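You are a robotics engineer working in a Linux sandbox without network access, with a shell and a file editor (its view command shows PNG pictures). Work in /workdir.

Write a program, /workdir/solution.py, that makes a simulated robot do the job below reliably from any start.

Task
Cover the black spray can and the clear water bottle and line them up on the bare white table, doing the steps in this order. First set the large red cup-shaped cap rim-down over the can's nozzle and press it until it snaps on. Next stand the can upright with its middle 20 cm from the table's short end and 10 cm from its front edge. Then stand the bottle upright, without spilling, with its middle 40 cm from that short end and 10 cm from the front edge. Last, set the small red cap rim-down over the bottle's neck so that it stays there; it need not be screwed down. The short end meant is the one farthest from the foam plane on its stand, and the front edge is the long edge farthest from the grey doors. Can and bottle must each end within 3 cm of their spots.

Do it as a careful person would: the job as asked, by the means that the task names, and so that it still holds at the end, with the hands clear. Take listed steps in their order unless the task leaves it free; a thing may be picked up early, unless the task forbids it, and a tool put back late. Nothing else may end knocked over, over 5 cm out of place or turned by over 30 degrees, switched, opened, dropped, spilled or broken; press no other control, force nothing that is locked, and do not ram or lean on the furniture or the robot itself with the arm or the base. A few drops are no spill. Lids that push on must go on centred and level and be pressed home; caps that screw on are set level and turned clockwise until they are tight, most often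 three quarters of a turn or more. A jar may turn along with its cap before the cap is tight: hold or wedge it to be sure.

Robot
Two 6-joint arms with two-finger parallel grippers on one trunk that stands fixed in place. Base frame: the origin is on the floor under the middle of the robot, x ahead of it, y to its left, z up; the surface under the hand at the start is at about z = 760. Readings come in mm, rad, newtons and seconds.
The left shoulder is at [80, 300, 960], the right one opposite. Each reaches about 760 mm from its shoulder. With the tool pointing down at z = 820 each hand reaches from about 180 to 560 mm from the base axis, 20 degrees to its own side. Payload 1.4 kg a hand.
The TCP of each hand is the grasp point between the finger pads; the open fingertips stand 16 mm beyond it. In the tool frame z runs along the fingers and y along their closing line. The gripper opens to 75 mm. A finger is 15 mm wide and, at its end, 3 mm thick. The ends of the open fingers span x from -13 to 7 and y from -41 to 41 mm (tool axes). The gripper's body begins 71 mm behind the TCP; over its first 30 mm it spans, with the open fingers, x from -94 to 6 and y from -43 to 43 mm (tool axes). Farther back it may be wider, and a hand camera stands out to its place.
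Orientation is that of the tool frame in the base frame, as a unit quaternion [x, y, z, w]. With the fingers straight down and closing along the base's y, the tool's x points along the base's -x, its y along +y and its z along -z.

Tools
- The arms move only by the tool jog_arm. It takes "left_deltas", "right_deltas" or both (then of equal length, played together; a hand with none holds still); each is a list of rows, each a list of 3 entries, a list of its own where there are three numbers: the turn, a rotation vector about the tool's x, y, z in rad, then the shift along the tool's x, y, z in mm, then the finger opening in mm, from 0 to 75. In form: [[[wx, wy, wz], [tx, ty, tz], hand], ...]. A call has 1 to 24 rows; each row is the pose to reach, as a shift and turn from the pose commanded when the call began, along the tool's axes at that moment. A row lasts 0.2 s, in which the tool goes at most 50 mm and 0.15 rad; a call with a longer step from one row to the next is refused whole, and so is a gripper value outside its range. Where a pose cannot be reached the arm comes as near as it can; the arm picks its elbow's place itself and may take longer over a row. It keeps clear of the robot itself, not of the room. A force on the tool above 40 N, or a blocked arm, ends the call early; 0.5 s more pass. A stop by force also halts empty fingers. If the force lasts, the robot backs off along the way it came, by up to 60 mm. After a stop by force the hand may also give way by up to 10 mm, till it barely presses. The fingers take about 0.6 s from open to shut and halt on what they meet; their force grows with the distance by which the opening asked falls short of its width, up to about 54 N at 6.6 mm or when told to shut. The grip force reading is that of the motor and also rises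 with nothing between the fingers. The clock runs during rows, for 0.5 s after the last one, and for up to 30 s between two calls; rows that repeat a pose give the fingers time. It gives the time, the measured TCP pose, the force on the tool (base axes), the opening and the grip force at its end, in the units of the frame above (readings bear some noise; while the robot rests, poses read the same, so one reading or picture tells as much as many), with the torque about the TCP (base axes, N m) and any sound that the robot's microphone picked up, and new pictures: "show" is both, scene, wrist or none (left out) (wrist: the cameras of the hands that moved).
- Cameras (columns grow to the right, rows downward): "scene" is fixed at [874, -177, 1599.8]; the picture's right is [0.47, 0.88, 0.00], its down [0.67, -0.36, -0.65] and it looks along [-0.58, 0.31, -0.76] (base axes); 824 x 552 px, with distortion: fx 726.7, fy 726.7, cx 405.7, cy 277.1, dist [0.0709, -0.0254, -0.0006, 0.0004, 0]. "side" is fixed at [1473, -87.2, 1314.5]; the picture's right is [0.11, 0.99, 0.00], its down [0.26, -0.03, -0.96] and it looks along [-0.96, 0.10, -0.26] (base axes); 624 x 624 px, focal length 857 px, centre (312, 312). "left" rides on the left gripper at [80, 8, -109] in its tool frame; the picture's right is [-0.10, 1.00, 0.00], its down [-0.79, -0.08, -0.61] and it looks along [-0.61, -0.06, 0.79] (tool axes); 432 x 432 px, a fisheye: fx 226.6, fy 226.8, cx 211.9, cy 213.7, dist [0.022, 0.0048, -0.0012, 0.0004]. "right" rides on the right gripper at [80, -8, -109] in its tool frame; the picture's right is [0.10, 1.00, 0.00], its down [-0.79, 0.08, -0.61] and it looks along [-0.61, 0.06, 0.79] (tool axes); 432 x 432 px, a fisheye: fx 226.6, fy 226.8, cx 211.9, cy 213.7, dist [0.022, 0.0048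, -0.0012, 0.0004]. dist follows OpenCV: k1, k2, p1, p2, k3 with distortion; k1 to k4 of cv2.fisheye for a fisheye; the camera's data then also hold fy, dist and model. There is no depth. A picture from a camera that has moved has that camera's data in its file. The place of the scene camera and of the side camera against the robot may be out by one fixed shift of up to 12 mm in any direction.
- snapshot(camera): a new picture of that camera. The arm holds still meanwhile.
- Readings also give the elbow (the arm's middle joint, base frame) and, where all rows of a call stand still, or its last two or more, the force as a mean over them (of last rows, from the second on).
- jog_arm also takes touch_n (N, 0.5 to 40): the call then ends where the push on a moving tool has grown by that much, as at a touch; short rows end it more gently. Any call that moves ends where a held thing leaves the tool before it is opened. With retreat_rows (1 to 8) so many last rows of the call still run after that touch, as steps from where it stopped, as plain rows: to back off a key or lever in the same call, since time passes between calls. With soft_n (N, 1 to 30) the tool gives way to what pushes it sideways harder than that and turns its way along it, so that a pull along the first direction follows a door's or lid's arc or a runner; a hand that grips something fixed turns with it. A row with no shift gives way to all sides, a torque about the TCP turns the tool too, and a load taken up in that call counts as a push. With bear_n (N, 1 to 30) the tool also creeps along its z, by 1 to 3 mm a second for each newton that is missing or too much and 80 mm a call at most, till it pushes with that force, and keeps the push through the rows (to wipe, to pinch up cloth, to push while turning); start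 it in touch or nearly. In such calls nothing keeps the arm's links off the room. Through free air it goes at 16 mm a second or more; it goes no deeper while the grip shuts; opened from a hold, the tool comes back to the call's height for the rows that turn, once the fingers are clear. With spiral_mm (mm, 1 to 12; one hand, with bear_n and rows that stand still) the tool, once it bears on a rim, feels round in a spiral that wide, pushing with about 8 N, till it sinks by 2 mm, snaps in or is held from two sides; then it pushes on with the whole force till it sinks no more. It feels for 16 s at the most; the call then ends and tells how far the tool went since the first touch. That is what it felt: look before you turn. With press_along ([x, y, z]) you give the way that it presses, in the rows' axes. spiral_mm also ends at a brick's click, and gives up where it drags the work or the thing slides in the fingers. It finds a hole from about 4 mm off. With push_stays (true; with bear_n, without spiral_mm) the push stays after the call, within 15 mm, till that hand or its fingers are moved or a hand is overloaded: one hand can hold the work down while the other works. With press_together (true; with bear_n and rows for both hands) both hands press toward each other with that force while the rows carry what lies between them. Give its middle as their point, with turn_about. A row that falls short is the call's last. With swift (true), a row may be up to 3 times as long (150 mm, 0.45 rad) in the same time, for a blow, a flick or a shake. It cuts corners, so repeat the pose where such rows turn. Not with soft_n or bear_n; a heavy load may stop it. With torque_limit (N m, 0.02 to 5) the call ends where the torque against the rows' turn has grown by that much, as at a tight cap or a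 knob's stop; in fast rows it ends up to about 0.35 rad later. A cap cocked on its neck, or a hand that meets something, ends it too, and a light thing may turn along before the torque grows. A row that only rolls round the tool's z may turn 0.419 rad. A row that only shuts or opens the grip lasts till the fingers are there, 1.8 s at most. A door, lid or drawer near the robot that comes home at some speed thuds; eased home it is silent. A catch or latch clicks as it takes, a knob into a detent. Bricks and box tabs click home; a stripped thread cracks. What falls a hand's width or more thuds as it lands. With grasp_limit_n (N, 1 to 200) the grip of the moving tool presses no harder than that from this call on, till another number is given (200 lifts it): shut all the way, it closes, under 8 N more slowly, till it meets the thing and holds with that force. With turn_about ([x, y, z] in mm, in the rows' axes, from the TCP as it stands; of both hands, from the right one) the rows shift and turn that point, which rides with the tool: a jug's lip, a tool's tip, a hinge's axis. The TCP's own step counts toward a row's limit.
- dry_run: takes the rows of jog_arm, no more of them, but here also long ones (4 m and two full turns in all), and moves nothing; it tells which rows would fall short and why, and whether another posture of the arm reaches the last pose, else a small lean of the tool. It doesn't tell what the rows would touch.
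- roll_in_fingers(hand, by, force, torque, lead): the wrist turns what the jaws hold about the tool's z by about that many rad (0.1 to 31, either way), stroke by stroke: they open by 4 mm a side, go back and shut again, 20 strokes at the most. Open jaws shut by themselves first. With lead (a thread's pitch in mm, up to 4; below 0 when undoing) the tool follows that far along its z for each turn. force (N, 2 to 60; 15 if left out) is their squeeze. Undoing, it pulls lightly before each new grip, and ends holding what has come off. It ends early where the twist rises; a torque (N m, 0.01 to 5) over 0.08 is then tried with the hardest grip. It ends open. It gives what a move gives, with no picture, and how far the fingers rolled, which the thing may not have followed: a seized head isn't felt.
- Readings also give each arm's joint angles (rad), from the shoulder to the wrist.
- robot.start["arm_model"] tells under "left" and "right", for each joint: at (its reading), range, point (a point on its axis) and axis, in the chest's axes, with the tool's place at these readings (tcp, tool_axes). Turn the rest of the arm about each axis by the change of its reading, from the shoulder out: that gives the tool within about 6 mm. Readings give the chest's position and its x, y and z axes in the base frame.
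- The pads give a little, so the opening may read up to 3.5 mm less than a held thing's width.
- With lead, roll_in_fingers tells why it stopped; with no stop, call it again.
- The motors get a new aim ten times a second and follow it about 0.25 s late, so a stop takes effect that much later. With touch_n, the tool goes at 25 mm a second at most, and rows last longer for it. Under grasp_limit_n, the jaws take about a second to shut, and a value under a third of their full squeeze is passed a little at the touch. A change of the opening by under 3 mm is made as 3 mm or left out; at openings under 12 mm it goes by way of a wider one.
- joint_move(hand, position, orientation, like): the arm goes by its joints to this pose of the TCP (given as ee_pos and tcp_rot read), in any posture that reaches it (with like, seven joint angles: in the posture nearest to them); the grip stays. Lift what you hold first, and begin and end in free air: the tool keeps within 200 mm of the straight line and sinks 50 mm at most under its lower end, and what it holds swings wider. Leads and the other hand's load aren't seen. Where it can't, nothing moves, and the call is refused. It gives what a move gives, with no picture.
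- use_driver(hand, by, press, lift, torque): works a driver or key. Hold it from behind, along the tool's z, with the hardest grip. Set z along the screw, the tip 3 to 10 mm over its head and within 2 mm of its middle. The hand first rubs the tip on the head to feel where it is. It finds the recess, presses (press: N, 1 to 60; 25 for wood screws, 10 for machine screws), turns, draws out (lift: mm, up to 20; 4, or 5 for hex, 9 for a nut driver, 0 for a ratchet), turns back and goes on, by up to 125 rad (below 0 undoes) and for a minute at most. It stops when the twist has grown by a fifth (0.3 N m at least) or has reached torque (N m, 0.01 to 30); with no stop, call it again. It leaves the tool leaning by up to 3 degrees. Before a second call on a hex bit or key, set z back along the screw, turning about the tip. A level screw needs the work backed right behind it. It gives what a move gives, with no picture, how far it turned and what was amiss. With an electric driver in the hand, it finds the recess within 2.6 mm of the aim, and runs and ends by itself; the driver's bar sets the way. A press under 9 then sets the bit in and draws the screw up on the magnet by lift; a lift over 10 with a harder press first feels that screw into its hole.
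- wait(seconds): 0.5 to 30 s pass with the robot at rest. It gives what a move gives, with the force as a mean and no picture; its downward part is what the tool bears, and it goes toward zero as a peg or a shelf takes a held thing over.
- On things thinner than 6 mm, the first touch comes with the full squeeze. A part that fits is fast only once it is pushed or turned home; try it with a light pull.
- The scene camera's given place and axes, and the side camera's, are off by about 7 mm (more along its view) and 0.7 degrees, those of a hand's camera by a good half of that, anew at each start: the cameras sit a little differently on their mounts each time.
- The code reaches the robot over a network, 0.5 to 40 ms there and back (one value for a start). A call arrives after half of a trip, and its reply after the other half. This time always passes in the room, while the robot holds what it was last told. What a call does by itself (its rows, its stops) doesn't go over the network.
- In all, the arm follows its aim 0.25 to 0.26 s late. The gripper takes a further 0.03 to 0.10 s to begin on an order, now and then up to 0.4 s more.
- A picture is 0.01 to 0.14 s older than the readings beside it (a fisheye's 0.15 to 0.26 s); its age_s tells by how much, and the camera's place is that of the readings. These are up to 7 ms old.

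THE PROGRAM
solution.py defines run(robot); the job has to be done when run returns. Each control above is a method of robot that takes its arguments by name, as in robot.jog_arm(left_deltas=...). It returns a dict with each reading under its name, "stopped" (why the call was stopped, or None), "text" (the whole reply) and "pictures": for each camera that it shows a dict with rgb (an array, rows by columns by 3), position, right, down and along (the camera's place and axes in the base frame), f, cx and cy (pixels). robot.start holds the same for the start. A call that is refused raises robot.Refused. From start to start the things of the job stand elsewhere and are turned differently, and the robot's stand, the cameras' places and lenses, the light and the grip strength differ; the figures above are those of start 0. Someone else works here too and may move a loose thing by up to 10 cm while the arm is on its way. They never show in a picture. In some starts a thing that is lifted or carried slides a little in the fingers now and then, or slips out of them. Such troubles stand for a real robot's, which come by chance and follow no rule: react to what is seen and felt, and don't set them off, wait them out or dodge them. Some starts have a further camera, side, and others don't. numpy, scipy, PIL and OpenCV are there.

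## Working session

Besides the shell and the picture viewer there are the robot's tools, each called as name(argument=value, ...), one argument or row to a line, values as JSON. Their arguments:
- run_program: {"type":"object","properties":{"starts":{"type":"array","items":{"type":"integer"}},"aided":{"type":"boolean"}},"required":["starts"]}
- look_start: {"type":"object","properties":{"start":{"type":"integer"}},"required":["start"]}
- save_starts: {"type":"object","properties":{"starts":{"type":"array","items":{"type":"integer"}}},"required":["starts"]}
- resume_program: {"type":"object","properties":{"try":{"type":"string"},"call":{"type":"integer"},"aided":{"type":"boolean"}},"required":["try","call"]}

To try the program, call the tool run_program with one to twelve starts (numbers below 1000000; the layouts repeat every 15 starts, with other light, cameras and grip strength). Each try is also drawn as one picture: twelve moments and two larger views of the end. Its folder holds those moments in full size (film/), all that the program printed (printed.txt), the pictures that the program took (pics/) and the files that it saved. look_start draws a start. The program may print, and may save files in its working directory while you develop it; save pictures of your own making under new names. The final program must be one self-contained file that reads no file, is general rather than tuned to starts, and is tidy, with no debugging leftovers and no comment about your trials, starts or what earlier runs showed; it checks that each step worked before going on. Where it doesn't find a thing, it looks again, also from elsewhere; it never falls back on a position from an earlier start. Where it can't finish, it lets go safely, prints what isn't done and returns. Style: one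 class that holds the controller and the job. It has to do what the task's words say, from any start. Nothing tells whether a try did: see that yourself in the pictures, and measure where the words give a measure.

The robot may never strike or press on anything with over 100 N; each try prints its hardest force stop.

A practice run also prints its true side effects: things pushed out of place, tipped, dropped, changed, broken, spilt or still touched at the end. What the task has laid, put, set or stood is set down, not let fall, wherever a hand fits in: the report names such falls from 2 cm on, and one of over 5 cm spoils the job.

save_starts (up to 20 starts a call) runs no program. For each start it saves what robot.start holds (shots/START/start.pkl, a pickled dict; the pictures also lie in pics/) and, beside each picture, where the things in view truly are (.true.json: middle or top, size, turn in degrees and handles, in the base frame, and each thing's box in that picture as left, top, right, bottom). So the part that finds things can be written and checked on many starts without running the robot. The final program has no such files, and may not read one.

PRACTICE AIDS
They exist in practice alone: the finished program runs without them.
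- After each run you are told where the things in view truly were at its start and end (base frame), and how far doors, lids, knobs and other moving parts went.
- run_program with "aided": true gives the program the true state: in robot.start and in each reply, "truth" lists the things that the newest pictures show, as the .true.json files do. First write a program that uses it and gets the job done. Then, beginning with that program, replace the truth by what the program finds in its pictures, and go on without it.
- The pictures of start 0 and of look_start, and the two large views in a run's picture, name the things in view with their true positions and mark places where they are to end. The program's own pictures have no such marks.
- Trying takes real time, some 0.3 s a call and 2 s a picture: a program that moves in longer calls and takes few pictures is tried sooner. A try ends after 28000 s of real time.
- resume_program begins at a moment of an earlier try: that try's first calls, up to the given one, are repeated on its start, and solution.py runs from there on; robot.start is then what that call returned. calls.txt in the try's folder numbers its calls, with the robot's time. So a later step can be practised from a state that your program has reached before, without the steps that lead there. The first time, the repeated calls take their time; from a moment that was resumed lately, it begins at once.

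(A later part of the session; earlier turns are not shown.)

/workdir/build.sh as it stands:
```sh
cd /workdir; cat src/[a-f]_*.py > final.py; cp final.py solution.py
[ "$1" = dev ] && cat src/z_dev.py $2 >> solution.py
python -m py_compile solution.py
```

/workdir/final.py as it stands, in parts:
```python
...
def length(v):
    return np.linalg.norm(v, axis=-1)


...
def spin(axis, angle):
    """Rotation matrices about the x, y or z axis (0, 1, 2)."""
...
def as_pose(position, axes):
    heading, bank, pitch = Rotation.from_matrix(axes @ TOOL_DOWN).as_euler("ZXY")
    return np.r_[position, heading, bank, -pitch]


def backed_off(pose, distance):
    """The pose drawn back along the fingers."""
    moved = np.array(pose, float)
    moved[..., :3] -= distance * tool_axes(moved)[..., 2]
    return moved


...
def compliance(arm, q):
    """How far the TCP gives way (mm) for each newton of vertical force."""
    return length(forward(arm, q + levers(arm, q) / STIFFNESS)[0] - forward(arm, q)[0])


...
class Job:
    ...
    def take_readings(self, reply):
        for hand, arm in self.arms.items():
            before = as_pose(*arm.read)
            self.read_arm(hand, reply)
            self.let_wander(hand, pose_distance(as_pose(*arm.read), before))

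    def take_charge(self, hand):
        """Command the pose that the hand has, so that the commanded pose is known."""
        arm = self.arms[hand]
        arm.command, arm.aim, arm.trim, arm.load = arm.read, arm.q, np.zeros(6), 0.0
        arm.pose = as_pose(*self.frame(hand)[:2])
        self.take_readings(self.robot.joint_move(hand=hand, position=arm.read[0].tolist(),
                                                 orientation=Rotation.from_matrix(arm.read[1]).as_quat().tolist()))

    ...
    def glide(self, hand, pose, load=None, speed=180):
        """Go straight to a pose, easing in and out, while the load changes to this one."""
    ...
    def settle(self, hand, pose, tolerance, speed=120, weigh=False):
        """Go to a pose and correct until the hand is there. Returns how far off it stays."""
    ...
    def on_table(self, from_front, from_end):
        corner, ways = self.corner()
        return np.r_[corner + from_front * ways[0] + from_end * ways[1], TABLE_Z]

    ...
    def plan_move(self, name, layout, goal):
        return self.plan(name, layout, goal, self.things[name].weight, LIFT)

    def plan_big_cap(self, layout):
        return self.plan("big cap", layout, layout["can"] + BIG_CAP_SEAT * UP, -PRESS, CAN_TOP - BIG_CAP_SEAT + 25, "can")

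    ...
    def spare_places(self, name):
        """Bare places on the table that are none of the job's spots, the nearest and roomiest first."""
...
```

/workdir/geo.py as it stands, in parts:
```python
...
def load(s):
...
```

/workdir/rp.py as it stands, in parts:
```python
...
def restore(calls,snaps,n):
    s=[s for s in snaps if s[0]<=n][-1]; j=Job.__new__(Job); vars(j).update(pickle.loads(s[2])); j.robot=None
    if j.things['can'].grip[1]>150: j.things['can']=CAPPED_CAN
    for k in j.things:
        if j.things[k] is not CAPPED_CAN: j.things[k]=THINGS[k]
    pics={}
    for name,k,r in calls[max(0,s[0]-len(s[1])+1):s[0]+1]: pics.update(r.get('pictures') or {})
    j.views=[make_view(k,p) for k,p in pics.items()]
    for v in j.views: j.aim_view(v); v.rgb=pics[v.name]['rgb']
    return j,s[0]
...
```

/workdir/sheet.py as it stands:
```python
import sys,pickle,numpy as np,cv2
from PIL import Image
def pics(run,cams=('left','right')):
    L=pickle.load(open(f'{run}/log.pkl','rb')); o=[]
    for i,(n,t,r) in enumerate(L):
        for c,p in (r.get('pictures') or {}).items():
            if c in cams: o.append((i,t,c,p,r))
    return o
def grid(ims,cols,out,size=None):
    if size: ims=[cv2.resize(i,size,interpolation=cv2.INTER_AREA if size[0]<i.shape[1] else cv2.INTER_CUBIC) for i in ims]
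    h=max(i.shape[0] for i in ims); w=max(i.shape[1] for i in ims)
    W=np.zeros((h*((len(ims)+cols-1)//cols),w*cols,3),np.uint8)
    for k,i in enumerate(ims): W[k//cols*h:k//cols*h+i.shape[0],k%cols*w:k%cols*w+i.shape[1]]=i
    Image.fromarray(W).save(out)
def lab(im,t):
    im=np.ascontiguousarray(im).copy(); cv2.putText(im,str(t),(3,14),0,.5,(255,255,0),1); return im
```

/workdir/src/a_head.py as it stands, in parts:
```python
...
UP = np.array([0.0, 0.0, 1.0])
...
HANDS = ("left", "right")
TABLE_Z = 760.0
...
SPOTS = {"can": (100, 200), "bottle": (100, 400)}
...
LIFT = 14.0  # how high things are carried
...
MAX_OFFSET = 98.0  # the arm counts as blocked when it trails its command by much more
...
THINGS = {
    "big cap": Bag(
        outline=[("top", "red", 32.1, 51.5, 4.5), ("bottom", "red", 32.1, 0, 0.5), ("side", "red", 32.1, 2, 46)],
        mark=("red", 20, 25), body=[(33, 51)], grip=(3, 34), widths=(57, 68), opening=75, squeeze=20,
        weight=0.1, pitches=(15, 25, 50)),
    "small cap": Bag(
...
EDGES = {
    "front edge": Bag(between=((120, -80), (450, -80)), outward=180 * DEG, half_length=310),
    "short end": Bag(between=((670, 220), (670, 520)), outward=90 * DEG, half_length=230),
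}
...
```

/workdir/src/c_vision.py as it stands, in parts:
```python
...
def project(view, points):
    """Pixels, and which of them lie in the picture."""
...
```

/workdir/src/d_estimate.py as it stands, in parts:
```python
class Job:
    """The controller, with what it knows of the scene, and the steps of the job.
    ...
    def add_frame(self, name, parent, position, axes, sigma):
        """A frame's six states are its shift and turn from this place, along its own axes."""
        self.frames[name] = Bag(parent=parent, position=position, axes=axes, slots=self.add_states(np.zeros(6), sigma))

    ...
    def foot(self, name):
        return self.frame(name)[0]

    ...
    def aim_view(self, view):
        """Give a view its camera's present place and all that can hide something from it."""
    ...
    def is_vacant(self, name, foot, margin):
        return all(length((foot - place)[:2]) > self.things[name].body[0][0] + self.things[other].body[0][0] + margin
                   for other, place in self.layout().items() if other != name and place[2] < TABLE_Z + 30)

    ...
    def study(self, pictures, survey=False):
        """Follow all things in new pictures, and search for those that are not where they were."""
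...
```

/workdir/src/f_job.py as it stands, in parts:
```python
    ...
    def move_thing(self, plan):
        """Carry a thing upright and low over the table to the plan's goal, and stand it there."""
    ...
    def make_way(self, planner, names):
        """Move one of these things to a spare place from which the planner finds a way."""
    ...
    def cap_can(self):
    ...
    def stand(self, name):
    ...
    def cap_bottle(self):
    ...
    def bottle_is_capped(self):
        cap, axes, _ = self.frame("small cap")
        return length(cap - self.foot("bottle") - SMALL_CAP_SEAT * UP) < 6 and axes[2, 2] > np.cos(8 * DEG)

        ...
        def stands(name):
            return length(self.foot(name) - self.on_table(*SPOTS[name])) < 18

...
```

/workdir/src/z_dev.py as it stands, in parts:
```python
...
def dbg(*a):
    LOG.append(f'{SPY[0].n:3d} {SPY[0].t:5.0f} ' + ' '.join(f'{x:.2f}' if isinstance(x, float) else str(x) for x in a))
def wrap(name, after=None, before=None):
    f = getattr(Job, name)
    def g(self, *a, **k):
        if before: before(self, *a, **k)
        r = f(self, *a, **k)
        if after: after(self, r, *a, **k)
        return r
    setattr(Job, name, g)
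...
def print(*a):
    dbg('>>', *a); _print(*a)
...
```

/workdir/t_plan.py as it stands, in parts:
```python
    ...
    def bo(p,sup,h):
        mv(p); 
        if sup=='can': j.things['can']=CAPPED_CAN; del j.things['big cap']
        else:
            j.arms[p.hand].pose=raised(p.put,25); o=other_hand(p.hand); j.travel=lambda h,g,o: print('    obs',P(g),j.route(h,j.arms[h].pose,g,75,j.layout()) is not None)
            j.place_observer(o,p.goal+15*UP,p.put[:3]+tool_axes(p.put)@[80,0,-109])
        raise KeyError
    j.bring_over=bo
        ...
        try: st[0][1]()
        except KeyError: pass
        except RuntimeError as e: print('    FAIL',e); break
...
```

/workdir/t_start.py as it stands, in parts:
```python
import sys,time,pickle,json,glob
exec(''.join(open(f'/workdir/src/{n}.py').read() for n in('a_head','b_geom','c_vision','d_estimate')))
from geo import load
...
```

View /workdir/v/a.png

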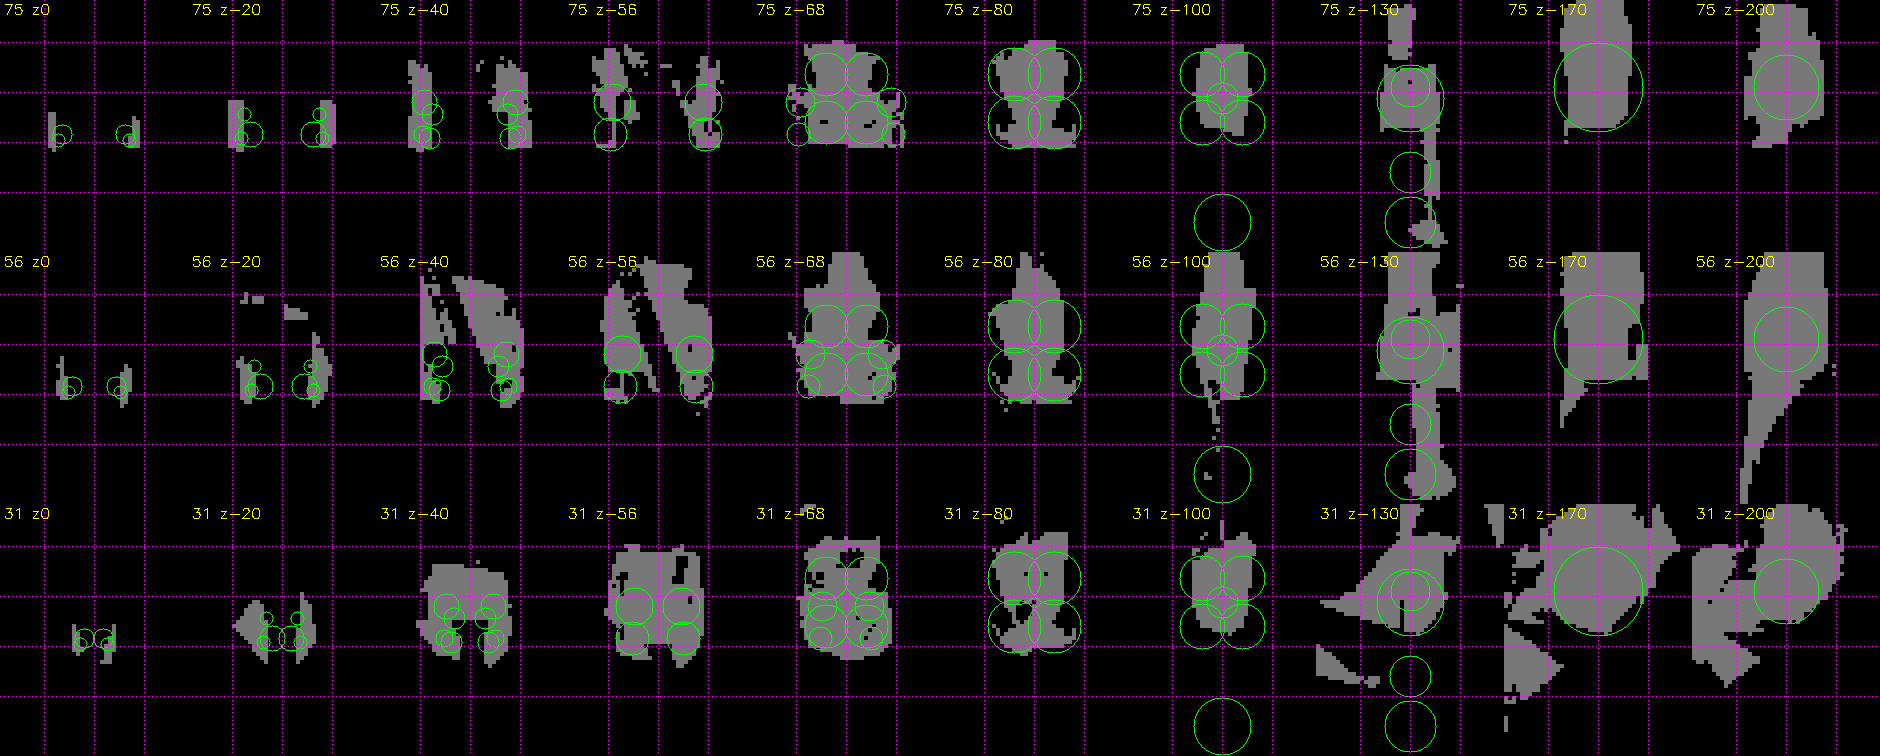

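```bash
cd /workdir && cat > ed.py <<'EOF'
def sub(f,a,b):
    f={'a':'a_head','b':'b_geom','c':'c_vision','d':'d_estimate','e':'e_motion','f':'f_job','z':'z_dev'}.get(f,f); f=f'/workdir/src/{f}.py'
    s=open(f).read(); assert s.count(a)==1,(f,s.count(a),a); open(f,'w').write(s.replace(a,b))
EOF
python - <<'EOF'
from ed import sub
sub('a','''FINGER_SPHERES = np.array([(-2, -2, 7, 10), (-8, -6, -12, 16), (-4, 3, -32, 14), (-28, 0, -32, 14),
                           (-8, 10, -55, 18), (-40, 8, -55, 20)], float)''','''FINGER_SPHERES = np.array([(-2, -2, 7, 10), (-8, -4, -10, 16), (-28, 2, -18, 12), (-6, 7, -32, 15), (-32, 7, -34, 15),
                           (-58, 6, -38, 14), (-8, 12, -55, 18), (-40, 12, -55, 18), (-68, 8, -54, 16),
                           (-86, 6, -58, 13)], float)''')
sub('a','''(-44, 0, -130, 34), (-55, 0, -170, 45), (30, 0, -135, 22), (80, 0, -112, 32)], float)''','''(-44, 0, -130, 34), (-45, 0, -175, 42), (-100, 0, -185, 46), (30, 0, -135, 24),
                         (84, 0, -120, 33)], float)''')
sub('a','MAX_OFFSET = 98.0','MAX_OFFSET = 97.0')
sub('e','''        most = MAX_OFFSET / compliance(arm, q)
        return np.clip(load, -most, np.where(most > 0, most * 0.92, 0))''','''        per_newton = compliance(arm, q)
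        return np.clip(load, -MAX_OFFSET / per_newton, (MAX_OFFSET - LIFT - 4) / per_newton)''')
sub('e','''            if miss < tolerance:
                break
            load''','''            if miss < tolerance or length(arm.command[0] - arm.read[0]) + miss > MAX_OFFSET - 4:
                break
            load''')
sub('d','''as_pose(*arm.read), arm.width, None''','''as_pose(*arm.read), 75.0, None''')
sub('e','''            reply = self.robot.jog_arm(**{hand + "_deltas": rows}, **options)
            arm.command, heard = part[-1], heard + str(reply.get("heard") or "")
            self.take_readings(reply)
            if reply["stopped"]:
                self.take_charge(hand)
                raise RuntimeError(f"the {hand} arm was stopped: {reply['stopped']}")''','''            try:
                reply = self.robot.jog_arm(**{hand + "_deltas": rows}, **options)
                arm.command, heard, trouble = part[-1], heard + str(reply.get("heard") or ""), reply["stopped"]
                self.take_readings(reply)
            except self.robot.Refused as refusal:
                trouble = refusal
            if trouble:
                self.take_charge(hand)
                raise RuntimeError(f"{hand} arm: {trouble}")''')
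sub('e','''            self.glide(hand, pose, load, speed)
        return''','''            self.glide(hand, pose, load, speed)
        return''')
sub('f','''        heavy = self.things[self.arms[hand].held].weight > 1
''','''        heavy = self.things[self.arms[hand].held].weight > 1
''')
sub('f','''            self.settle(hand, backed_off(self.arms[hand].pose * [0, 0, 0, 0, 0, 0] + pose, distance), 1.5, 70)''','''            self.settle(hand, backed_off(pose, distance), 1.5, 70)''')
EOF
sed -i 's/except KeyError: pass/except StopIteration: pass/; s/raise KeyError/raise StopIteration/' t_plan.py
sh build.sh dev; python t_plan.py 2>&1 | cut -c1-150
```

```text
0
    big cap left [458 329 797   4  25] [504 103 944 -24  25] 2.2
    can left [504 103 938 -24  35] [357 200 937 -19  35] 1.0
Traceback (most recent call last):
  File "/workdir/t_plan.py", line 28, in <module>
    try: st[0][1]()
         ~~~~~~~~^^
  File "<string>", line 1314, in <lambda>
  File "<string>", line 1206, in stand
  File "<string>", line 1133, in make_way
  File "<string>", line 1028, in spare_places
  File "<string>", line 1026, in cost
  File "<string>", line 1012, in clutter
  File "<string>", line 577, in in_sight
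KeyError: 'big cap'
```

```bash
cd /workdir && python - <<'EOF'
from ed import sub
sub('d','''        view.feet = {name: self.foot(name) for name in self.things if name in self.located}

    def in_sight(self, view, name, points):
''','''        view.bodies = {name: (self.foot(name), self.things[name].body) for name in self.things if name in self.located}

    def in_sight(self, view, name, place, points):
        """Which points of something at this place are hidden by no arm and by no thing that stands beside it."""
''')
sub('d','''        for other, foot in view.feet.items():
            if other != name and length(foot - view.feet.get(name, foot + 100)[:3] * [1, 1, 0] - foot[2] * UP) > 25:
                for radius, top in self.things[other].body:''','''        for other, (foot, body) in view.bodies.items():
            if other != name and length((foot - place)[:2]) > 25:
                for radius, top in body:''')
sub('d','self.in_sight(view, name, position + arms[visible])','self.in_sight(view, name, position, position + arms[visible])')
sub('d','''            view.feet.pop(name, None)
''','')
sub('e','self.in_sight(view, None, points)','self.in_sight(view, None, foot, points)')
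EOF
sh build.sh dev; python t_plan.py 2>&1 | cut -c1-150
```

```text
0
    big cap left [458 329 797   4  25] [504 103 944 -24  25] 2.2
    can left [504 103 938 -24  35] [357 200 937 -19  35] 1.0
    small cap right [416 -64 781  34  30] [396 -82 781  33  30] 0.4
    bottle left [609  17 995 -27  55] [359   0 995 -45  55] 2.8
    small cap right [399 -86 780  93  45] [ 355   -4 1008   45   45] 4.8
    obs [ 245  125 1131  -50   65] True
    2.7s
1
    big cap right [510  20 797  35  25] [ 517 -172  944   16   25] 2.4
    can right [ 516 -172  937   16   40] [410 147 937  52  40] 1.5
    bottle right [ 658 -242  995    6   50] [411 -51 995  35  50] 2.6
    small cap right [ 466 -369  781  -10   30] [ 407  -53 1009   35   30] 0.5
    obs [ 295   68 1078  -50   65] True
    0.7s
2
    big cap left [421 199 797  -1  25] [556 204 944 -11  25] 2.6
    can left [555 204 937 -11  35] [459 149 937 -21  35] 1.1
    bottle right [404 -94 995  31  50] [461 -52 995  32  50] 1.9
    small cap right [ 379 -193  781   19   30] [ 457  -54 1009   32   30] 0.5
    obs [ 344   78 1125  -50   65] True
    0.6s
3
    can left [555  62 890 -26  60] [377 -59 890 -49  60] 3.1
    big cap left [436 150 797 -22  20] [376 -59 944 -49  20] 2.1
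    can right [375 -60 937  37  35] [257 100 937  64  35] 1.0
    bottle right [ 613 -160  995   14   50] [257 -98 995  61  50] 2.1
    small cap right [ 391 -240  781   10   30] [ 254 -101 1009   46   30] 0.4
    obs [  81  -33 1106  -65   55] True
    1.8s
4
    can left [650  65 890 -22  60] [440 189 890 -16  60] 3.2
    big cap left [635 199 797 -25  25] [439 189 944 -16  25] 3.1
    can left [439 189 938 -16  30] [359 150 938 -27  30] 1.0
    bottle right [710 -67 995  20  75] [360 -51 995  55  75] 5.2
    small cap right [ 592 -192  781   12   35] [ 356  -54 1009   40   35] 0.6
    obs [ 248   75 1128  -50   65] True
    1.7s
5
    can left [667 119 890 -17  60] [437 159 890 -20  60] 3.2
    big cap left [585 248 797  -6  20] [436 160 944 -20  20] 1.8
    can left [436 160 938 -20  30] [356 200 938 -19  30] 0.9
    bottle right [690   3 995  26  70] [357  -1 995  45  70] 5.0
    small cap right [ 542 -144  781   18   30] [ 354   -3 1009   45   30] 0.5
    obs [ 243  118 1129  -50   65] True
    1.6s
6
    big cap left [455 150 797  -6  15] [355  67 944 -38  15] 2.0
    can left [355  68 938 -38  30] [409 101 938 -30  30] 1.0
    bottle right [ 610 -111  995   19   50] [ 410 -100  995   30   50] 2.3
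    small cap right [ 412 -241  781   10   30] [ 407 -102 1009   30   30] 0.5
    obs [ 318   40 1126  -60   65] True
    0.5s
7
    can left [631 148 890 -15  60] [321  21 890 -47  60] 3.1
    big cap left [460 188 797 -16  20] [321  22 944 -47  20] 1.4
    can left [320  22 938 -47  30] [360 102 938 -33  30] 0.9
    bottle right [ 440 -111  995   26   50] [361 -99 995  34  50] 1.8
    small cap right [ 417 -204  781   30   30] [ 358 -101 1009   34   30] 1.2
    obs [ 273   39 1108  -60   55] True
    2.2s
8
    can left [658 143 890 -15  60] [368  21 890 -42  60] 3.2
    big cap left [506 207 797 -12  20] [367  21 944 -42  20] 1.7
    can left [367  22 938 -42  30] [406 101 938 -30  30] 1.0
    bottle right [681 -58 995  21  65] [409 -99 995  30  65] 3.8
    small cap right [ 465 -188  780   46   45] [ 404 -102 1008   30   45] 4.0
    obs [ 313   46 1076  -60   65] True
    2.2s
9
    big cap right [456  79 797  44  20] [436 -87 944  30  20] 2.2
    can right [436 -87 938  30  35] [355 102 937  54  35] 1.1
    bottle right [ 570 -219  995    9   50] [357 -97 995  34  50] 2.1
    small cap right [ 415 -311  781   -2   30] [ 354  -99 1009   34   30] 0.4
    obs [ 264   48 1103  -60   55] True
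    0.7s
10
    can left [662  57 890 -52  60] [450 220 890 -12  60] 3.9
    big cap left [671 150 796   1  40] [449 221 943 -42  40] 5.8
    can left [449 221 938 -12  30] [409 101 938 -30  30] 1.0
    bottle right [637 -40 995  24  60] [410 -99 995  30  60] 3.0
    small cap right [ 628 -240  781    6   35] [ 406 -102 1009   30   35] 0.7
    obs [ 315   44 1081  -60   65] True
    2.2s
   park left [array([ 402,  273, 1047,   -5,   18]), array([ 305,  248, 1090,  -12,   35])]
11
    can left [371 253 890 -24  55] [439 190 890 -16  55] 3.2
    big cap left [458 310 797 -14  20] [438 191 944 -16  20] 2.6
    can left [438 191 938 -16  30] [358 151 938 -27  30] 0.9
    small cap right [416 -82 781  31  30] [ 395 -131  781   27   30] 0.3
    bottle right [492  75 995  41  50] [359 -49 995  40  50] 2.3
    small cap right [ 399 -135  780   87   45] [ 355  -53 1008   40   45] 5.7
    obs [ 244   78 1080  -50   65] True
    2.9s
   park left [array([398, 299, 946,   0,   0]), array([ 305,  248, 1090,  -12,   35])]
12
    big cap left [458 253 797  -7  15] [363 189 944 -20  15] 3.5
    can left [362 189 938 -20  30] [357 151 938 -27  30] 0.9
    bottle right [552 -14 995  30  50] [358 -50 995  40  50] 2.2
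    small cap right [ 416 -143  780   54   45] [ 354  -53 1008   40   45] 2.7
    obs [ 239   82 1128  -50   65] True
    0.8s
13
    big cap right [509  23 797  21  25] [ 448 -115  944   25   25] 2.5
    can left [ 448 -113  937  -47   40] [408 151 937 -23  40] 1.5
    bottle right [ 596 -128  995   18   50] [409 -50 995  36  50] 2.3
    small cap right [ 465 -366  781   -9   30] [ 406  -52 1009   36   30] 0.5
    obs [ 291   75 1129  -50   65] True
    0.7s
14
    big cap right [421 148 796  51  30] [453 -48 944  33  30] 3.0
    can left [453 -46 938 -41  35] [409 101 937 -30  35] 1.2
    bottle right [ 461 -226  995   10   50] [ 410 -100  995   30   50] 2.0
    small cap right [ 377 -243  781   10   30] [ 407 -102 1009   30   30] 0.5
    obs [ 320   44 1079  -60   65] True
    0.8s
```

```bash
cd /workdir && cat > t6.py <<'EOF'
exec(open('rp.py').read())
from geo import load
ims=[]
for s in (0,4):
  d,th=load(s); j=Job(Bag(start=d)); j.study(d['pictures'],True)
  for v in j.views:
    if v.name in HANDS: continue
    j.aim_view(v); im=(255*(d['pictures'][v.name]['rgb']/255.)**.6).astype(np.uint8).copy()
    for x,y,c in ((0,0,(255,0,0)),(80,0,(0,255,0)),(80,300,(0,255,255)),(80,-300,(0,255,255))):
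        for z in range(700,1500,50):
            q=project(v,np.array([[x,y,z]],float))[0][0]; cv2.circle(im,tuple(q.astype(int)),2,c,-1)
            if z%200==0 and x==0: cv2.putText(im,str(z),tuple(q.astype(int)),0,.4,c)
    ims.append(im)
  print(j.arms['left'].base)
grid(ims,2,'v/a.png')
EOF
python t6.py
```

```text
[ 60.  300.  959.7]
[ 60.  300.1 960.1]
```

View /workdir/v/a.png

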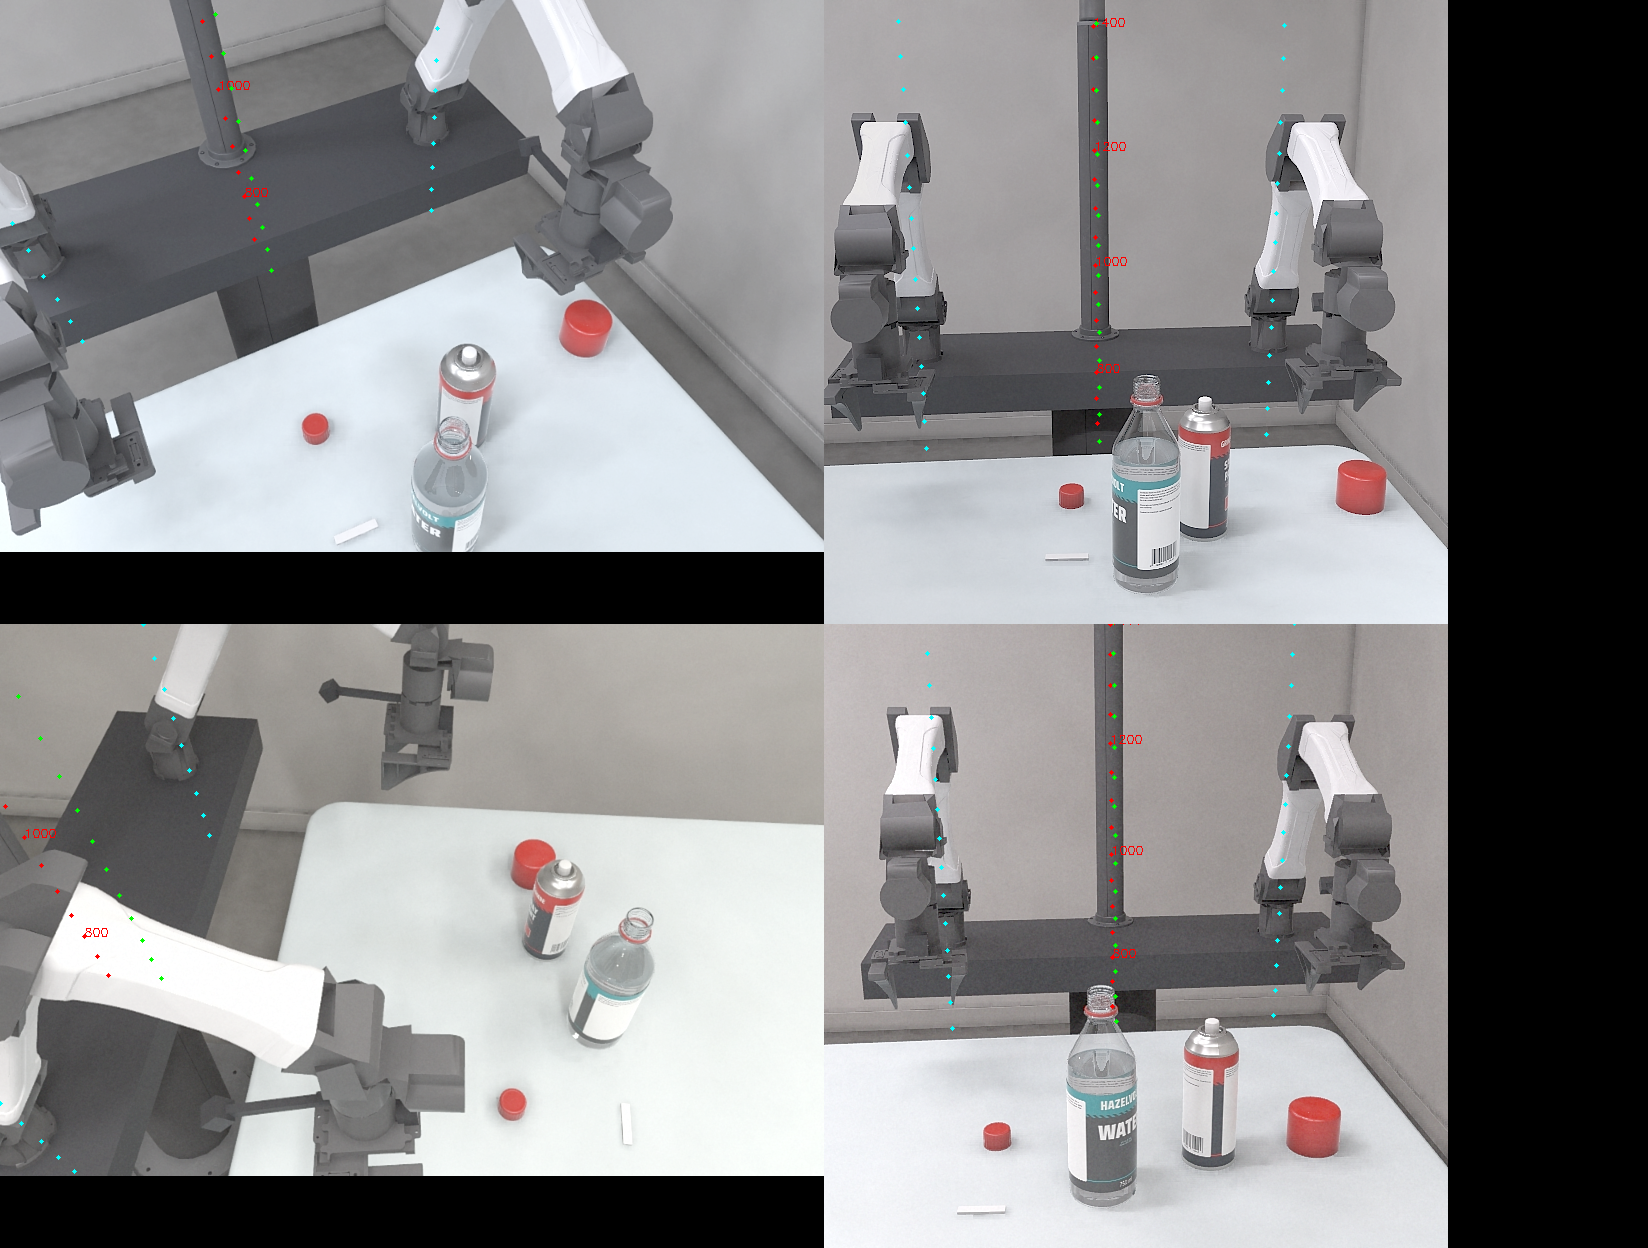

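```bash
cd /workdir && cat > t6.py <<'EOF'
exec(open('rp.py').read())
from geo import load
from scipy.optimize import least_squares
d,th=load(0); j=Job(Bag(start=d)); j.study(d['pictures'],True); V={v.name:v for v in j.views}
for v in j.views: j.aim_view(v)
def bp(v,px,z): return least_squares(lambda p: project(v,np.array([[*p,z]]))[0][0]-px,[100,0]).x
for z in (860,875,890):
  print(z,bp(V['scene'],(533,150),z),bp(V['scene'],(480,85),z),bp(V['scene'],(227,152),z),bp(V['side'],(1097-824,333),z),bp(V['side'],(1097-824,374),z))
print('wall',bp(V['scene'],(824,500),0),bp(V['scene'],(390,35),0),bp(V['scene'],(680,300),0))
EOF
python t6.py
```

```text
860 [179.64 422.57] [ -6.82 440.62] [-41.66  -1.93] [-53.18   4.6 ] [178.68 -10.15]
875 [193.83 410.45] [ 11.16 428.13] [-22.98  -5.43] [-2.45  1.5 ] [221.74 -12.75]
890 [208.01 398.32] [ 29.13 415.64] [-4.3  -8.93] [48.27 -1.59] [264.79 -15.36]
wall [691.55 987.55] [-1497.61  1017.16] [ 100.54 1105.56]
```

```bash
cd /workdir && cat >> t6.py <<'EOF'
d,th=load(4); j=Job(Bag(start=d)); j.study(d['pictures'],True); V={v.name:v for v in j.views}
for v in j.views: j.aim_view(v)
for z in (860,875,890): print(z,bp(V['scene'],(259,95),z),bp(V['scene'],(117,87),z),bp(V['scene'],(210,240),z),bp(V['side'],(863-824,962-624),z))
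ims=[]
for s in (0,4,3):
  d,th=load(s); j=Job(Bag(start=d)); j.study(d['pictures'],True)
  for v in j.views:
    if v.name in HANDS: continue
    j.aim_view(v); im=(255*(d['pictures'][v.name]['rgb']/255.)**.5).astype(np.uint8).copy()
    for x,z,c in ((170,875,(255,0,0)),(170,815,(0,255,0))):
        for y in range(-400,401,50):
            q=project(v,np.array([[x,y,z]],float))[0][0]; cv2.circle(im,tuple(q.astype(int)),2,c,-1)
    ims.append(im[:450])
grid(ims,2,'v/a.png')
EOF
python t6.py
```

```text
860 [179.64 422.57] [ -6.82 440.62] [-41.66  -1.93] [-53.18   4.6 ] [178.68 -10.15]
875 [193.83 410.45] [ 11.16 428.13] [-22.98  -5.43] [-2.45  1.5 ] [221.74 -12.75]
890 [208.01 398.32] [ 29.13 415.64] [-4.3  -8.93] [48.27 -1.59] [264.79 -15.36]
wall [691.55 987.55] [-1497.61  1017.16] [ 100.54 1105.56]
860 [169.02 427.16] [-74.02 426.52] [164.85  96.04] [ 162.32 -428.28]
875 [175.3  407.75] [-62.92 407.13] [171.21  83.19] [ 207.71 -418.15]
890 [181.59 388.34] [-51.82 387.73] [177.58  70.34] [ 253.1  -408.02]
```

View /workdir/v/a.png

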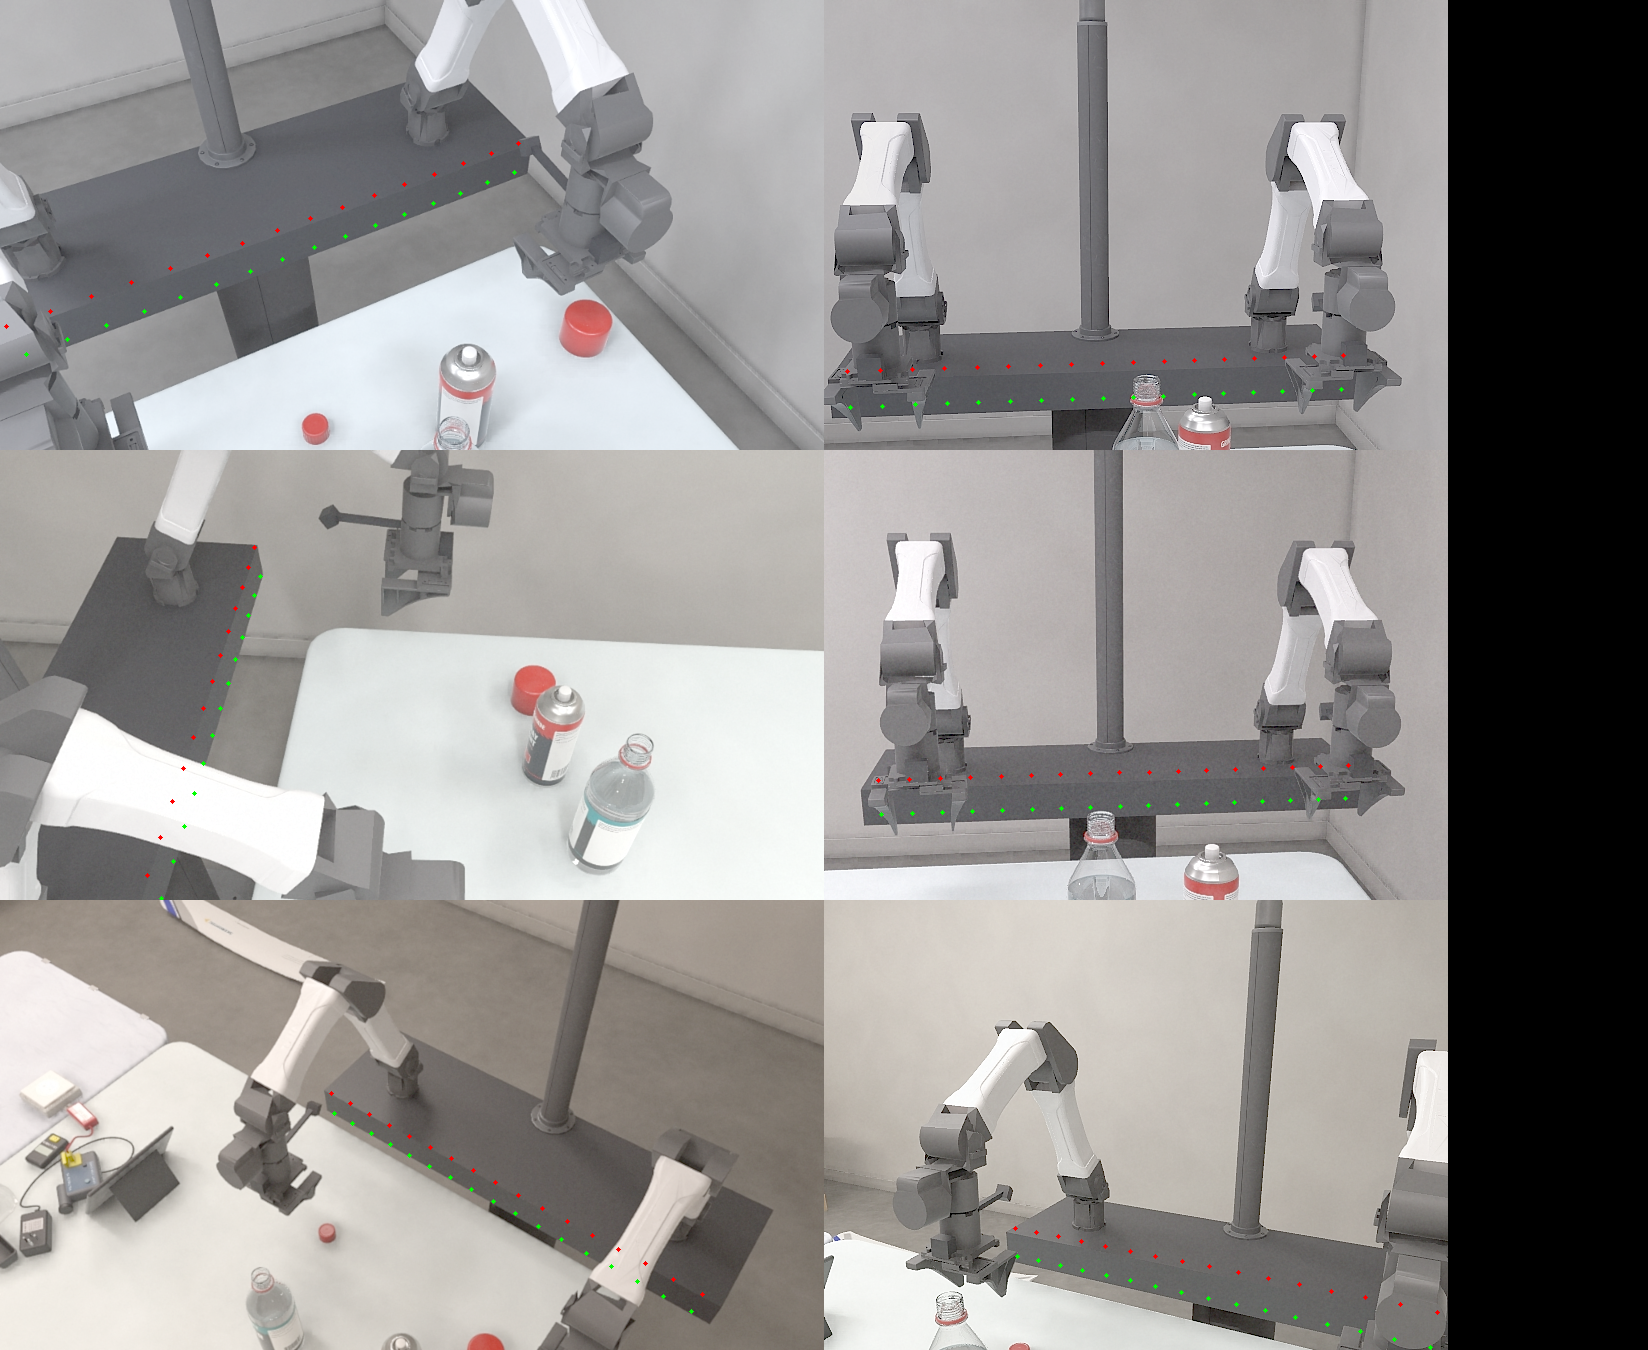

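```bash
cd /workdir && python - <<'EOF'
from ed import sub
sub('a','''ROW_TIME = 0.2''','''BEAM_FRONT, BEAM_TOP, MAST_RADIUS = 175.0, 865.0, 35.0  # the trunk
ROW_TIME = 0.2''')
sub('e','''        end = self.foot("short end")[1] if "short end" in self.located else arm.base[1] * (1 if hand == "left" else -1) + 50
''','''        end = self.foot("short end")[1]
''')
sub('e','''                (np.maximum(x - arm.base[0] - 60, z - arm.base[2] + 30) - radii)[..., in_hand],
''','''                (np.maximum(x - BEAM_FRONT, z - BEAM_TOP) - radii)[..., in_hand], np.hypot(x, y) - MAST_RADIUS - radii,
''')
sub('d','''        for name in [*THINGS, *EDGES]:
            self.add_frame(name, None, np.zeros(3), np.eye(3), np.zeros(6))
''','''        for name in THINGS:
            self.add_frame(name, None, np.zeros(3), np.eye(3), np.zeros(6))
        for name, edge in EDGES.items():
            self.add_frame(name, None, np.r_[np.mean(edge.between, 0), TABLE_Z], spin(2, edge.outward), np.zeros(6))
''')
sub('e','''        places = [self.on_table(a, b) for a, b in product(range(60, 380, 40), range(80, 740, 40))]
''','''        places = [self.on_table(a, b) for a, b in product(range(70, 400, 45), range(80, 760, 45))]
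''')
sub('e','''if self.is_vacant(name, place, 30)
''','''if self.is_vacant(name, place, 30) and place[0] > BEAM_FRONT + 70
''')
sub('f','''    def make_way(self, planner, names):
        """Move one of these things to a spare place from which the planner finds a way."""
        layout = self.layout()
        for name in names:
            for place in self.spare_places(name)[:16]:
                move = planner({**layout, name: place}) and self.plan_move(name, layout, place)
                if move:
                    return self.move_thing(move)
        raise RuntimeError("no way to reach the " + names[0])
''','''    def take_easiest_way(self, planner, action, movable):
        """Act on the planner's plan, unless it is easier once one of these things stands at a spare place."""
        layout = self.layout()
        plan = planner(layout)
        least, move = plan.cost if plan else np.inf, None
        for name, effort in movable.items():
            if least < effort + 0.8 or layout[name][2] > TABLE_Z + 30:
                continue
            for place in self.spare_places(name)[:20]:
                then = planner({**layout, name: place})
                first = then and then.cost + effort < least and self.plan_move(name, layout, place)
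                if first and first.cost + then.cost + effort < least:
                    least, move = first.cost + then.cost + effort, first
        if move:
            self.move_thing(move)
        elif plan:
            action(plan)
        else:
            raise RuntimeError("there is no way to reach it")
''')
sub('f','''    def cap_can(self):
        plan = self.plan_big_cap(self.layout())
        if plan is None:
            return self.make_way(self.plan_big_cap, ["can", "big cap", "bottle", "small cap"])
''','''    def cap_can(self, plan):
''')
sub('f','''    def stand(self, name):
        goal = self.on_table(*SPOTS[name])

        def planner(layout):
            needs_cap = name == "bottle" and layout["small cap"][2] < TABLE_Z + 30
            return (not needs_cap or self.plan_small_cap({**layout, name: goal})) and self.plan_move(name, layout, goal)

        plan = planner(self.layout())
        if plan:
            self.move_thing(plan)
        else:
            self.make_way(planner, ["small cap", name, "bottle" if name == "can" else "can"])

''','')
sub('f','''    def cap_bottle(self):
        plan = self.plan_small_cap(self.layout())
        if plan is None:
            return self.make_way(self.plan_small_cap, ["small cap"])
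''','''    def cap_bottle(self, plan):
''')
sub('e','''    def plan_small_cap(self, layout):''','''    def plan_can(self, layout):
        return self.plan_move("can", layout, self.on_table(*SPOTS["can"]))

    def plan_bottle(self, layout):
        """The bottle on its spot must leave room to take the small cap."""
        goal = self.on_table(*SPOTS["bottle"])
        then = Bag(cost=0) if self.bottle_is_capped() else self.plan_small_cap({**layout, "bottle": goal})
        plan = then and self.plan_move("bottle", layout, goal)
        if plan:
            plan.cost += then.cost
        return plan

    def plan_small_cap(self, layout):''')
sub('f','''        steps = [("press the big cap onto the can", "big cap" not in self.things, self.cap_can),
                 ("stand the can on its spot", stands("can"), lambda: self.stand("can")),
                 ("stand the bottle on its spot", stands("bottle"), lambda: self.stand("bottle")),
                 ("set the small cap on the bottle", self.bottle_is_capped(), self.cap_bottle)]
        return [(text, action) for text, done, action in steps if not done]''','''        steps = [("press the big cap onto the can", "big cap" not in self.things, self.plan_big_cap, self.cap_can,
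                  {"can": 1, "big cap": 2, "small cap": 6, "bottle": 9}),
                 ("stand the can on its spot", stands("can"), self.plan_can, self.move_thing,
                  {"can": 3, "small cap": 3, "bottle": 9}),
                 ("stand the bottle on its spot", stands("bottle"), self.plan_bottle, self.move_thing,
                  {"small cap": 2, "bottle": 9}),
                 ("set the small cap on the bottle", self.bottle_is_capped(), self.plan_small_cap, self.cap_bottle,
                  {"small cap": 3})]
        return {text: way for text, done, *way in steps if not done}''')
sub('f','''                steps[0][1]()''','''                self.take_easiest_way(*next(iter(steps.values())))''')
sub('f','''"; ".join(text for text, _ in steps)''','''"; ".join(steps)''')
sub('z','''wrap('make_way', None, lambda j, p, n: dbg('MAKE WAY', n))
''','')
EOF
sed -i 's/try: st\[0\]\[1\]()/try: j.take_easiest_way(*next(iter(st.values())))/' t_plan.py
sh build.sh dev; python t_plan.py 2>&1 | cut -c1-150
```

```text
0
    big cap left [458 329 797   4  25] [504 103 944 -24  25] 2.2
    can left [504 103 938 -24  35] [357 200 937 -19  35] 1.0
    small cap right [416 -64 781  34  30] [ 460 -310  781   -1   30] 0.4
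    bottle left [609  17 995 -27  55] [359   0 995 -45  55] 3.2
    small cap right [ 460 -310  781   -1   30] [ 356   -3 1009   45   30] 0.5
    obs [ 245  125 1131  -50   65] True
    18.8s
1
    big cap right [510  20 797  35  25] [ 517 -172  944   16   25] 2.4
    can right [ 516 -172  937   16   40] [410 147 937  52  40] 1.5
    bottle right [ 658 -242  995    6   50] [411 -51 995  35  50] 3.0
    small cap right [ 466 -369  781  -10   30] [ 407  -53 1009   35   30] 0.5
    obs [ 295   68 1078  -50   65] True
    9.8s
2
    big cap left [421 199 797  -1  25] [556 204 944 -11  25] 2.6
    can left [555 204 937 -11  35] [459 149 937 -21  35] 1.1
    bottle right [404 -94 995  31  50] [461 -52 995  32  50] 2.8
    small cap right [ 379 -193  781   34   30] [ 457  -54 1009   32   30] 0.9
    obs [ 344   78 1125  -50   65] True
    7.8s
3
    can left [555  62 890 -26  55] [317  41 890 -60  55] 3.2
    big cap left [436 150 797 -22  20] [316  42 944 -45  20] 1.4
    can left [316  42 938 -45  30] [256 103 938 -45  30] 0.9
    bottle right [ 613 -160  995   14   50] [257 -98 995  61  50] 2.8
    small cap right [ 392 -241  782   25   25] [ 254 -101 1010   46   25] 0.7
    obs [ 224   60 1106  -80   55] True
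    10.1s
4
    can left [650  65 890 -22  55] [330  44 890 -58  55] 3.4
    big cap left [635 199 797 -10  25] [329  45 944 -43  25] 2.5
    can left [329  45 938 -43  30] [359 150 938 -27  30] 0.9
    bottle right [710 -67 995  20  75] [360 -51 995  55  75] 5.8
    small cap right [ 592 -192  781   12   35] [ 356  -54 1009   40   35] 0.6
    obs [ 248   75 1128  -50   65] True
    19.4s
5
    can left [667 119 890 -17  60] [372  94 890 -48  60] 3.4
    big cap left [585 248 797  -6  20] [371  95 944 -33  20] 1.6
    can left [371  95 938 -33  30] [356 200 938 -19  30] 0.9
    bottle right [690   3 995  26  70] [357  -1 995  30  70] 5.5
    small cap right [ 542 -144  781   18   30] [ 354   -3 1009   45   30] 0.5
    obs [ 243  118 1129  -50   65] True
    16.8s
6
    big cap left [455 150 797  -6  15] [355  67 944 -38  15] 2.0
    can left [355  68 938 -38  30] [409 101 938 -30  30] 1.0
    bottle right [ 610 -111  995   19   50] [ 410 -100  995   30   50] 2.8
    small cap right [ 412 -241  781   10   30] [ 407 -102 1009   30   30] 0.6
    obs [ 318   40 1126  -60   65] True
    8.1s
7
    can left [631 148 890 -15  60] [331  -4 890 -63  60] 3.3
    big cap left [460 188 797 -16  20] [331  -3 944 -48  20] 1.5
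    can left [330  -3 938 -48  30] [360 102 938 -33  30] 1.0
    bottle right [ 440 -111  995   26   50] [361 -99 995  34  50] 3.0
    small cap right [ 417 -204  781   30   30] [ 358 -101 1009   34   30] 1.2
    obs [ 273   39 1108  -60   55] True
    22.8s
8
    can left [658 143 890 -15  60] [378  -4 890 -44  60] 3.2
    big cap left [506 207 797 -12  20] [377  -4 944 -44  20] 1.8
    can left [377  -3 938 -44  30] [406 101 938 -30  30] 1.0
    small cap right [ 465 -185  781   16   30] [ 465 -319  781   -3   30] 0.4
    bottle right [681 -58 995  21  65] [409 -99 995  30  65] 4.2
    small cap right [ 465 -319  781   -3   30] [ 405 -101 1009   30   30] 0.4
    obs [ 313   46 1076  -60   65] True
    23.1s
9
    big cap right [456  79 797  44  20] [436 -87 944  30  20] 2.2
    can right [436 -87 938  30  35] [355 102 937  54  35] 1.1
    bottle right [ 570 -219  995    9   50] [357 -97 995  34  50] 2.6
    small cap right [ 415 -311  782   -2   25] [ 354  -99 1010   34   25] 0.5
    obs [ 264   48 1103  -60   55] True
    3.6s
10
    can left [662  57 890 -52  55] [380 221 890 -29  55] 4.4
    big cap left [671 150 796 -14  40] [379 222 943 -29  40] 3.9
    can left [379 221 938 -14  30] [409 101 938 -30  30] 0.9
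    bottle right [637 -40 995  24  60] [410 -99 995  30  60] 3.7
    small cap right [ 628 -240  781    6   35] [ 406 -102 1009   30   35] 0.7
    obs [ 315   44 1081  -60   65] True
    24.6s
   park left [array([ 402,  273, 1047,   -5,   18]), array([ 305,  248, 1090,  -12,   35])]
11
    can left [371 253 890 -39  55] [329  46 890 -58  55] 3.7
    big cap left [458 310 797   1  20] [328  46 944 -43  20] 1.4
    can left [328  47 938 -43  30] [358 151 938 -27  30] 0.9
    small cap right [416 -82 781  31  30] [ 460 -315  781   -2   30] 0.4
    bottle right [492  75 995  41  50] [359 -49 995  40  50] 2.7
    small cap right [ 460 -315  781   -2   30] [ 356  -52 1009   40   30] 0.4
    obs [ 244   78 1080  -50   65] True
    16.6s
   park left [array([398, 299, 946,   0,   0]), array([ 305,  248, 1090,  -12,   35])]
12
    big cap left [458 253 797  -7  15] [363 189 944 -20  15] 3.5
    can left [362 189 938 -20  30] [357 151 938 -27  30] 0.9
    bottle right [552 -14 995  30  50] [358 -50 995  40  50] 5.0
    small cap right [ 416 -143  780   54   45] [ 354  -53 1008   40   45] 2.7
    obs [ 239   82 1128  -50   65] True
    15.1s
13
    big cap right [509  23 797  21  25] [ 448 -115  944   25   25] 2.5
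    can left [ 448 -113  937  -47   40] [408 151 937 -23  40] 1.5
    bottle right [ 596 -128  995   18   50] [409 -50 995  36  50] 2.7
    small cap right [ 465 -366  781   -9   30] [ 406  -52 1009   36   30] 0.5
    obs [ 291   75 1129  -50   65] True
    3.4s
14
    big cap right [421 148 796  51  30] [453 -48 944  33  30] 3.0
    can left [453 -46 938 -41  35] [409 101 937 -30  35] 1.2
    bottle right [ 461 -226  995   10   50] [ 410 -100  995   30   50] 3.1
    small cap right [ 378 -244  782   25   25] [ 407 -101 1010   30   25] 1.0
    obs [ 320   44 1079  -60   65] True
    12.1s
```

```bash
cd /workdir && python - <<'EOF'
from ed import sub
sub('f','''            if least < effort + 0.8 or layout[name][2] > TABLE_Z + 30:
                continue
            for place in self.spare_places(name)[:20]:
                then = planner({**layout, name: place})
                first = then and then.cost + effort < least and self.plan_move(name, layout, place)
                if first and first.cost + then.cost + effort < least:
                    least, move = first.cost + then.cost + effort, first
''','''            if least < effort + 1 or layout[name][2] > TABLE_Z + 30:
                continue
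            for place in self.spare_places(name)[:16]:
                then = planner({**layout, name: place})
                first = then and then.cost + effort < least and self.plan_move(name, layout, place)
                if first:
                    least, move = then.cost + effort + 0.0, first
'''.replace(' + 0.0',''))
sub('f','''{"can": 1, "big cap": 2, "small cap": 6, "bottle": 9}''','''{"can": 4, "big cap": 4, "small cap": 6, "bottle": 12}''')
sub('f','''{"can": 3, "small cap": 3, "bottle": 9}''','''{"can": 5, "small cap": 5, "bottle": 12}''')
sub('f','''{"small cap": 2, "bottle": 9}''','''{"small cap": 2.3, "bottle": 12}''')
EOF
sh build.sh dev
```

```text
(no output)
```

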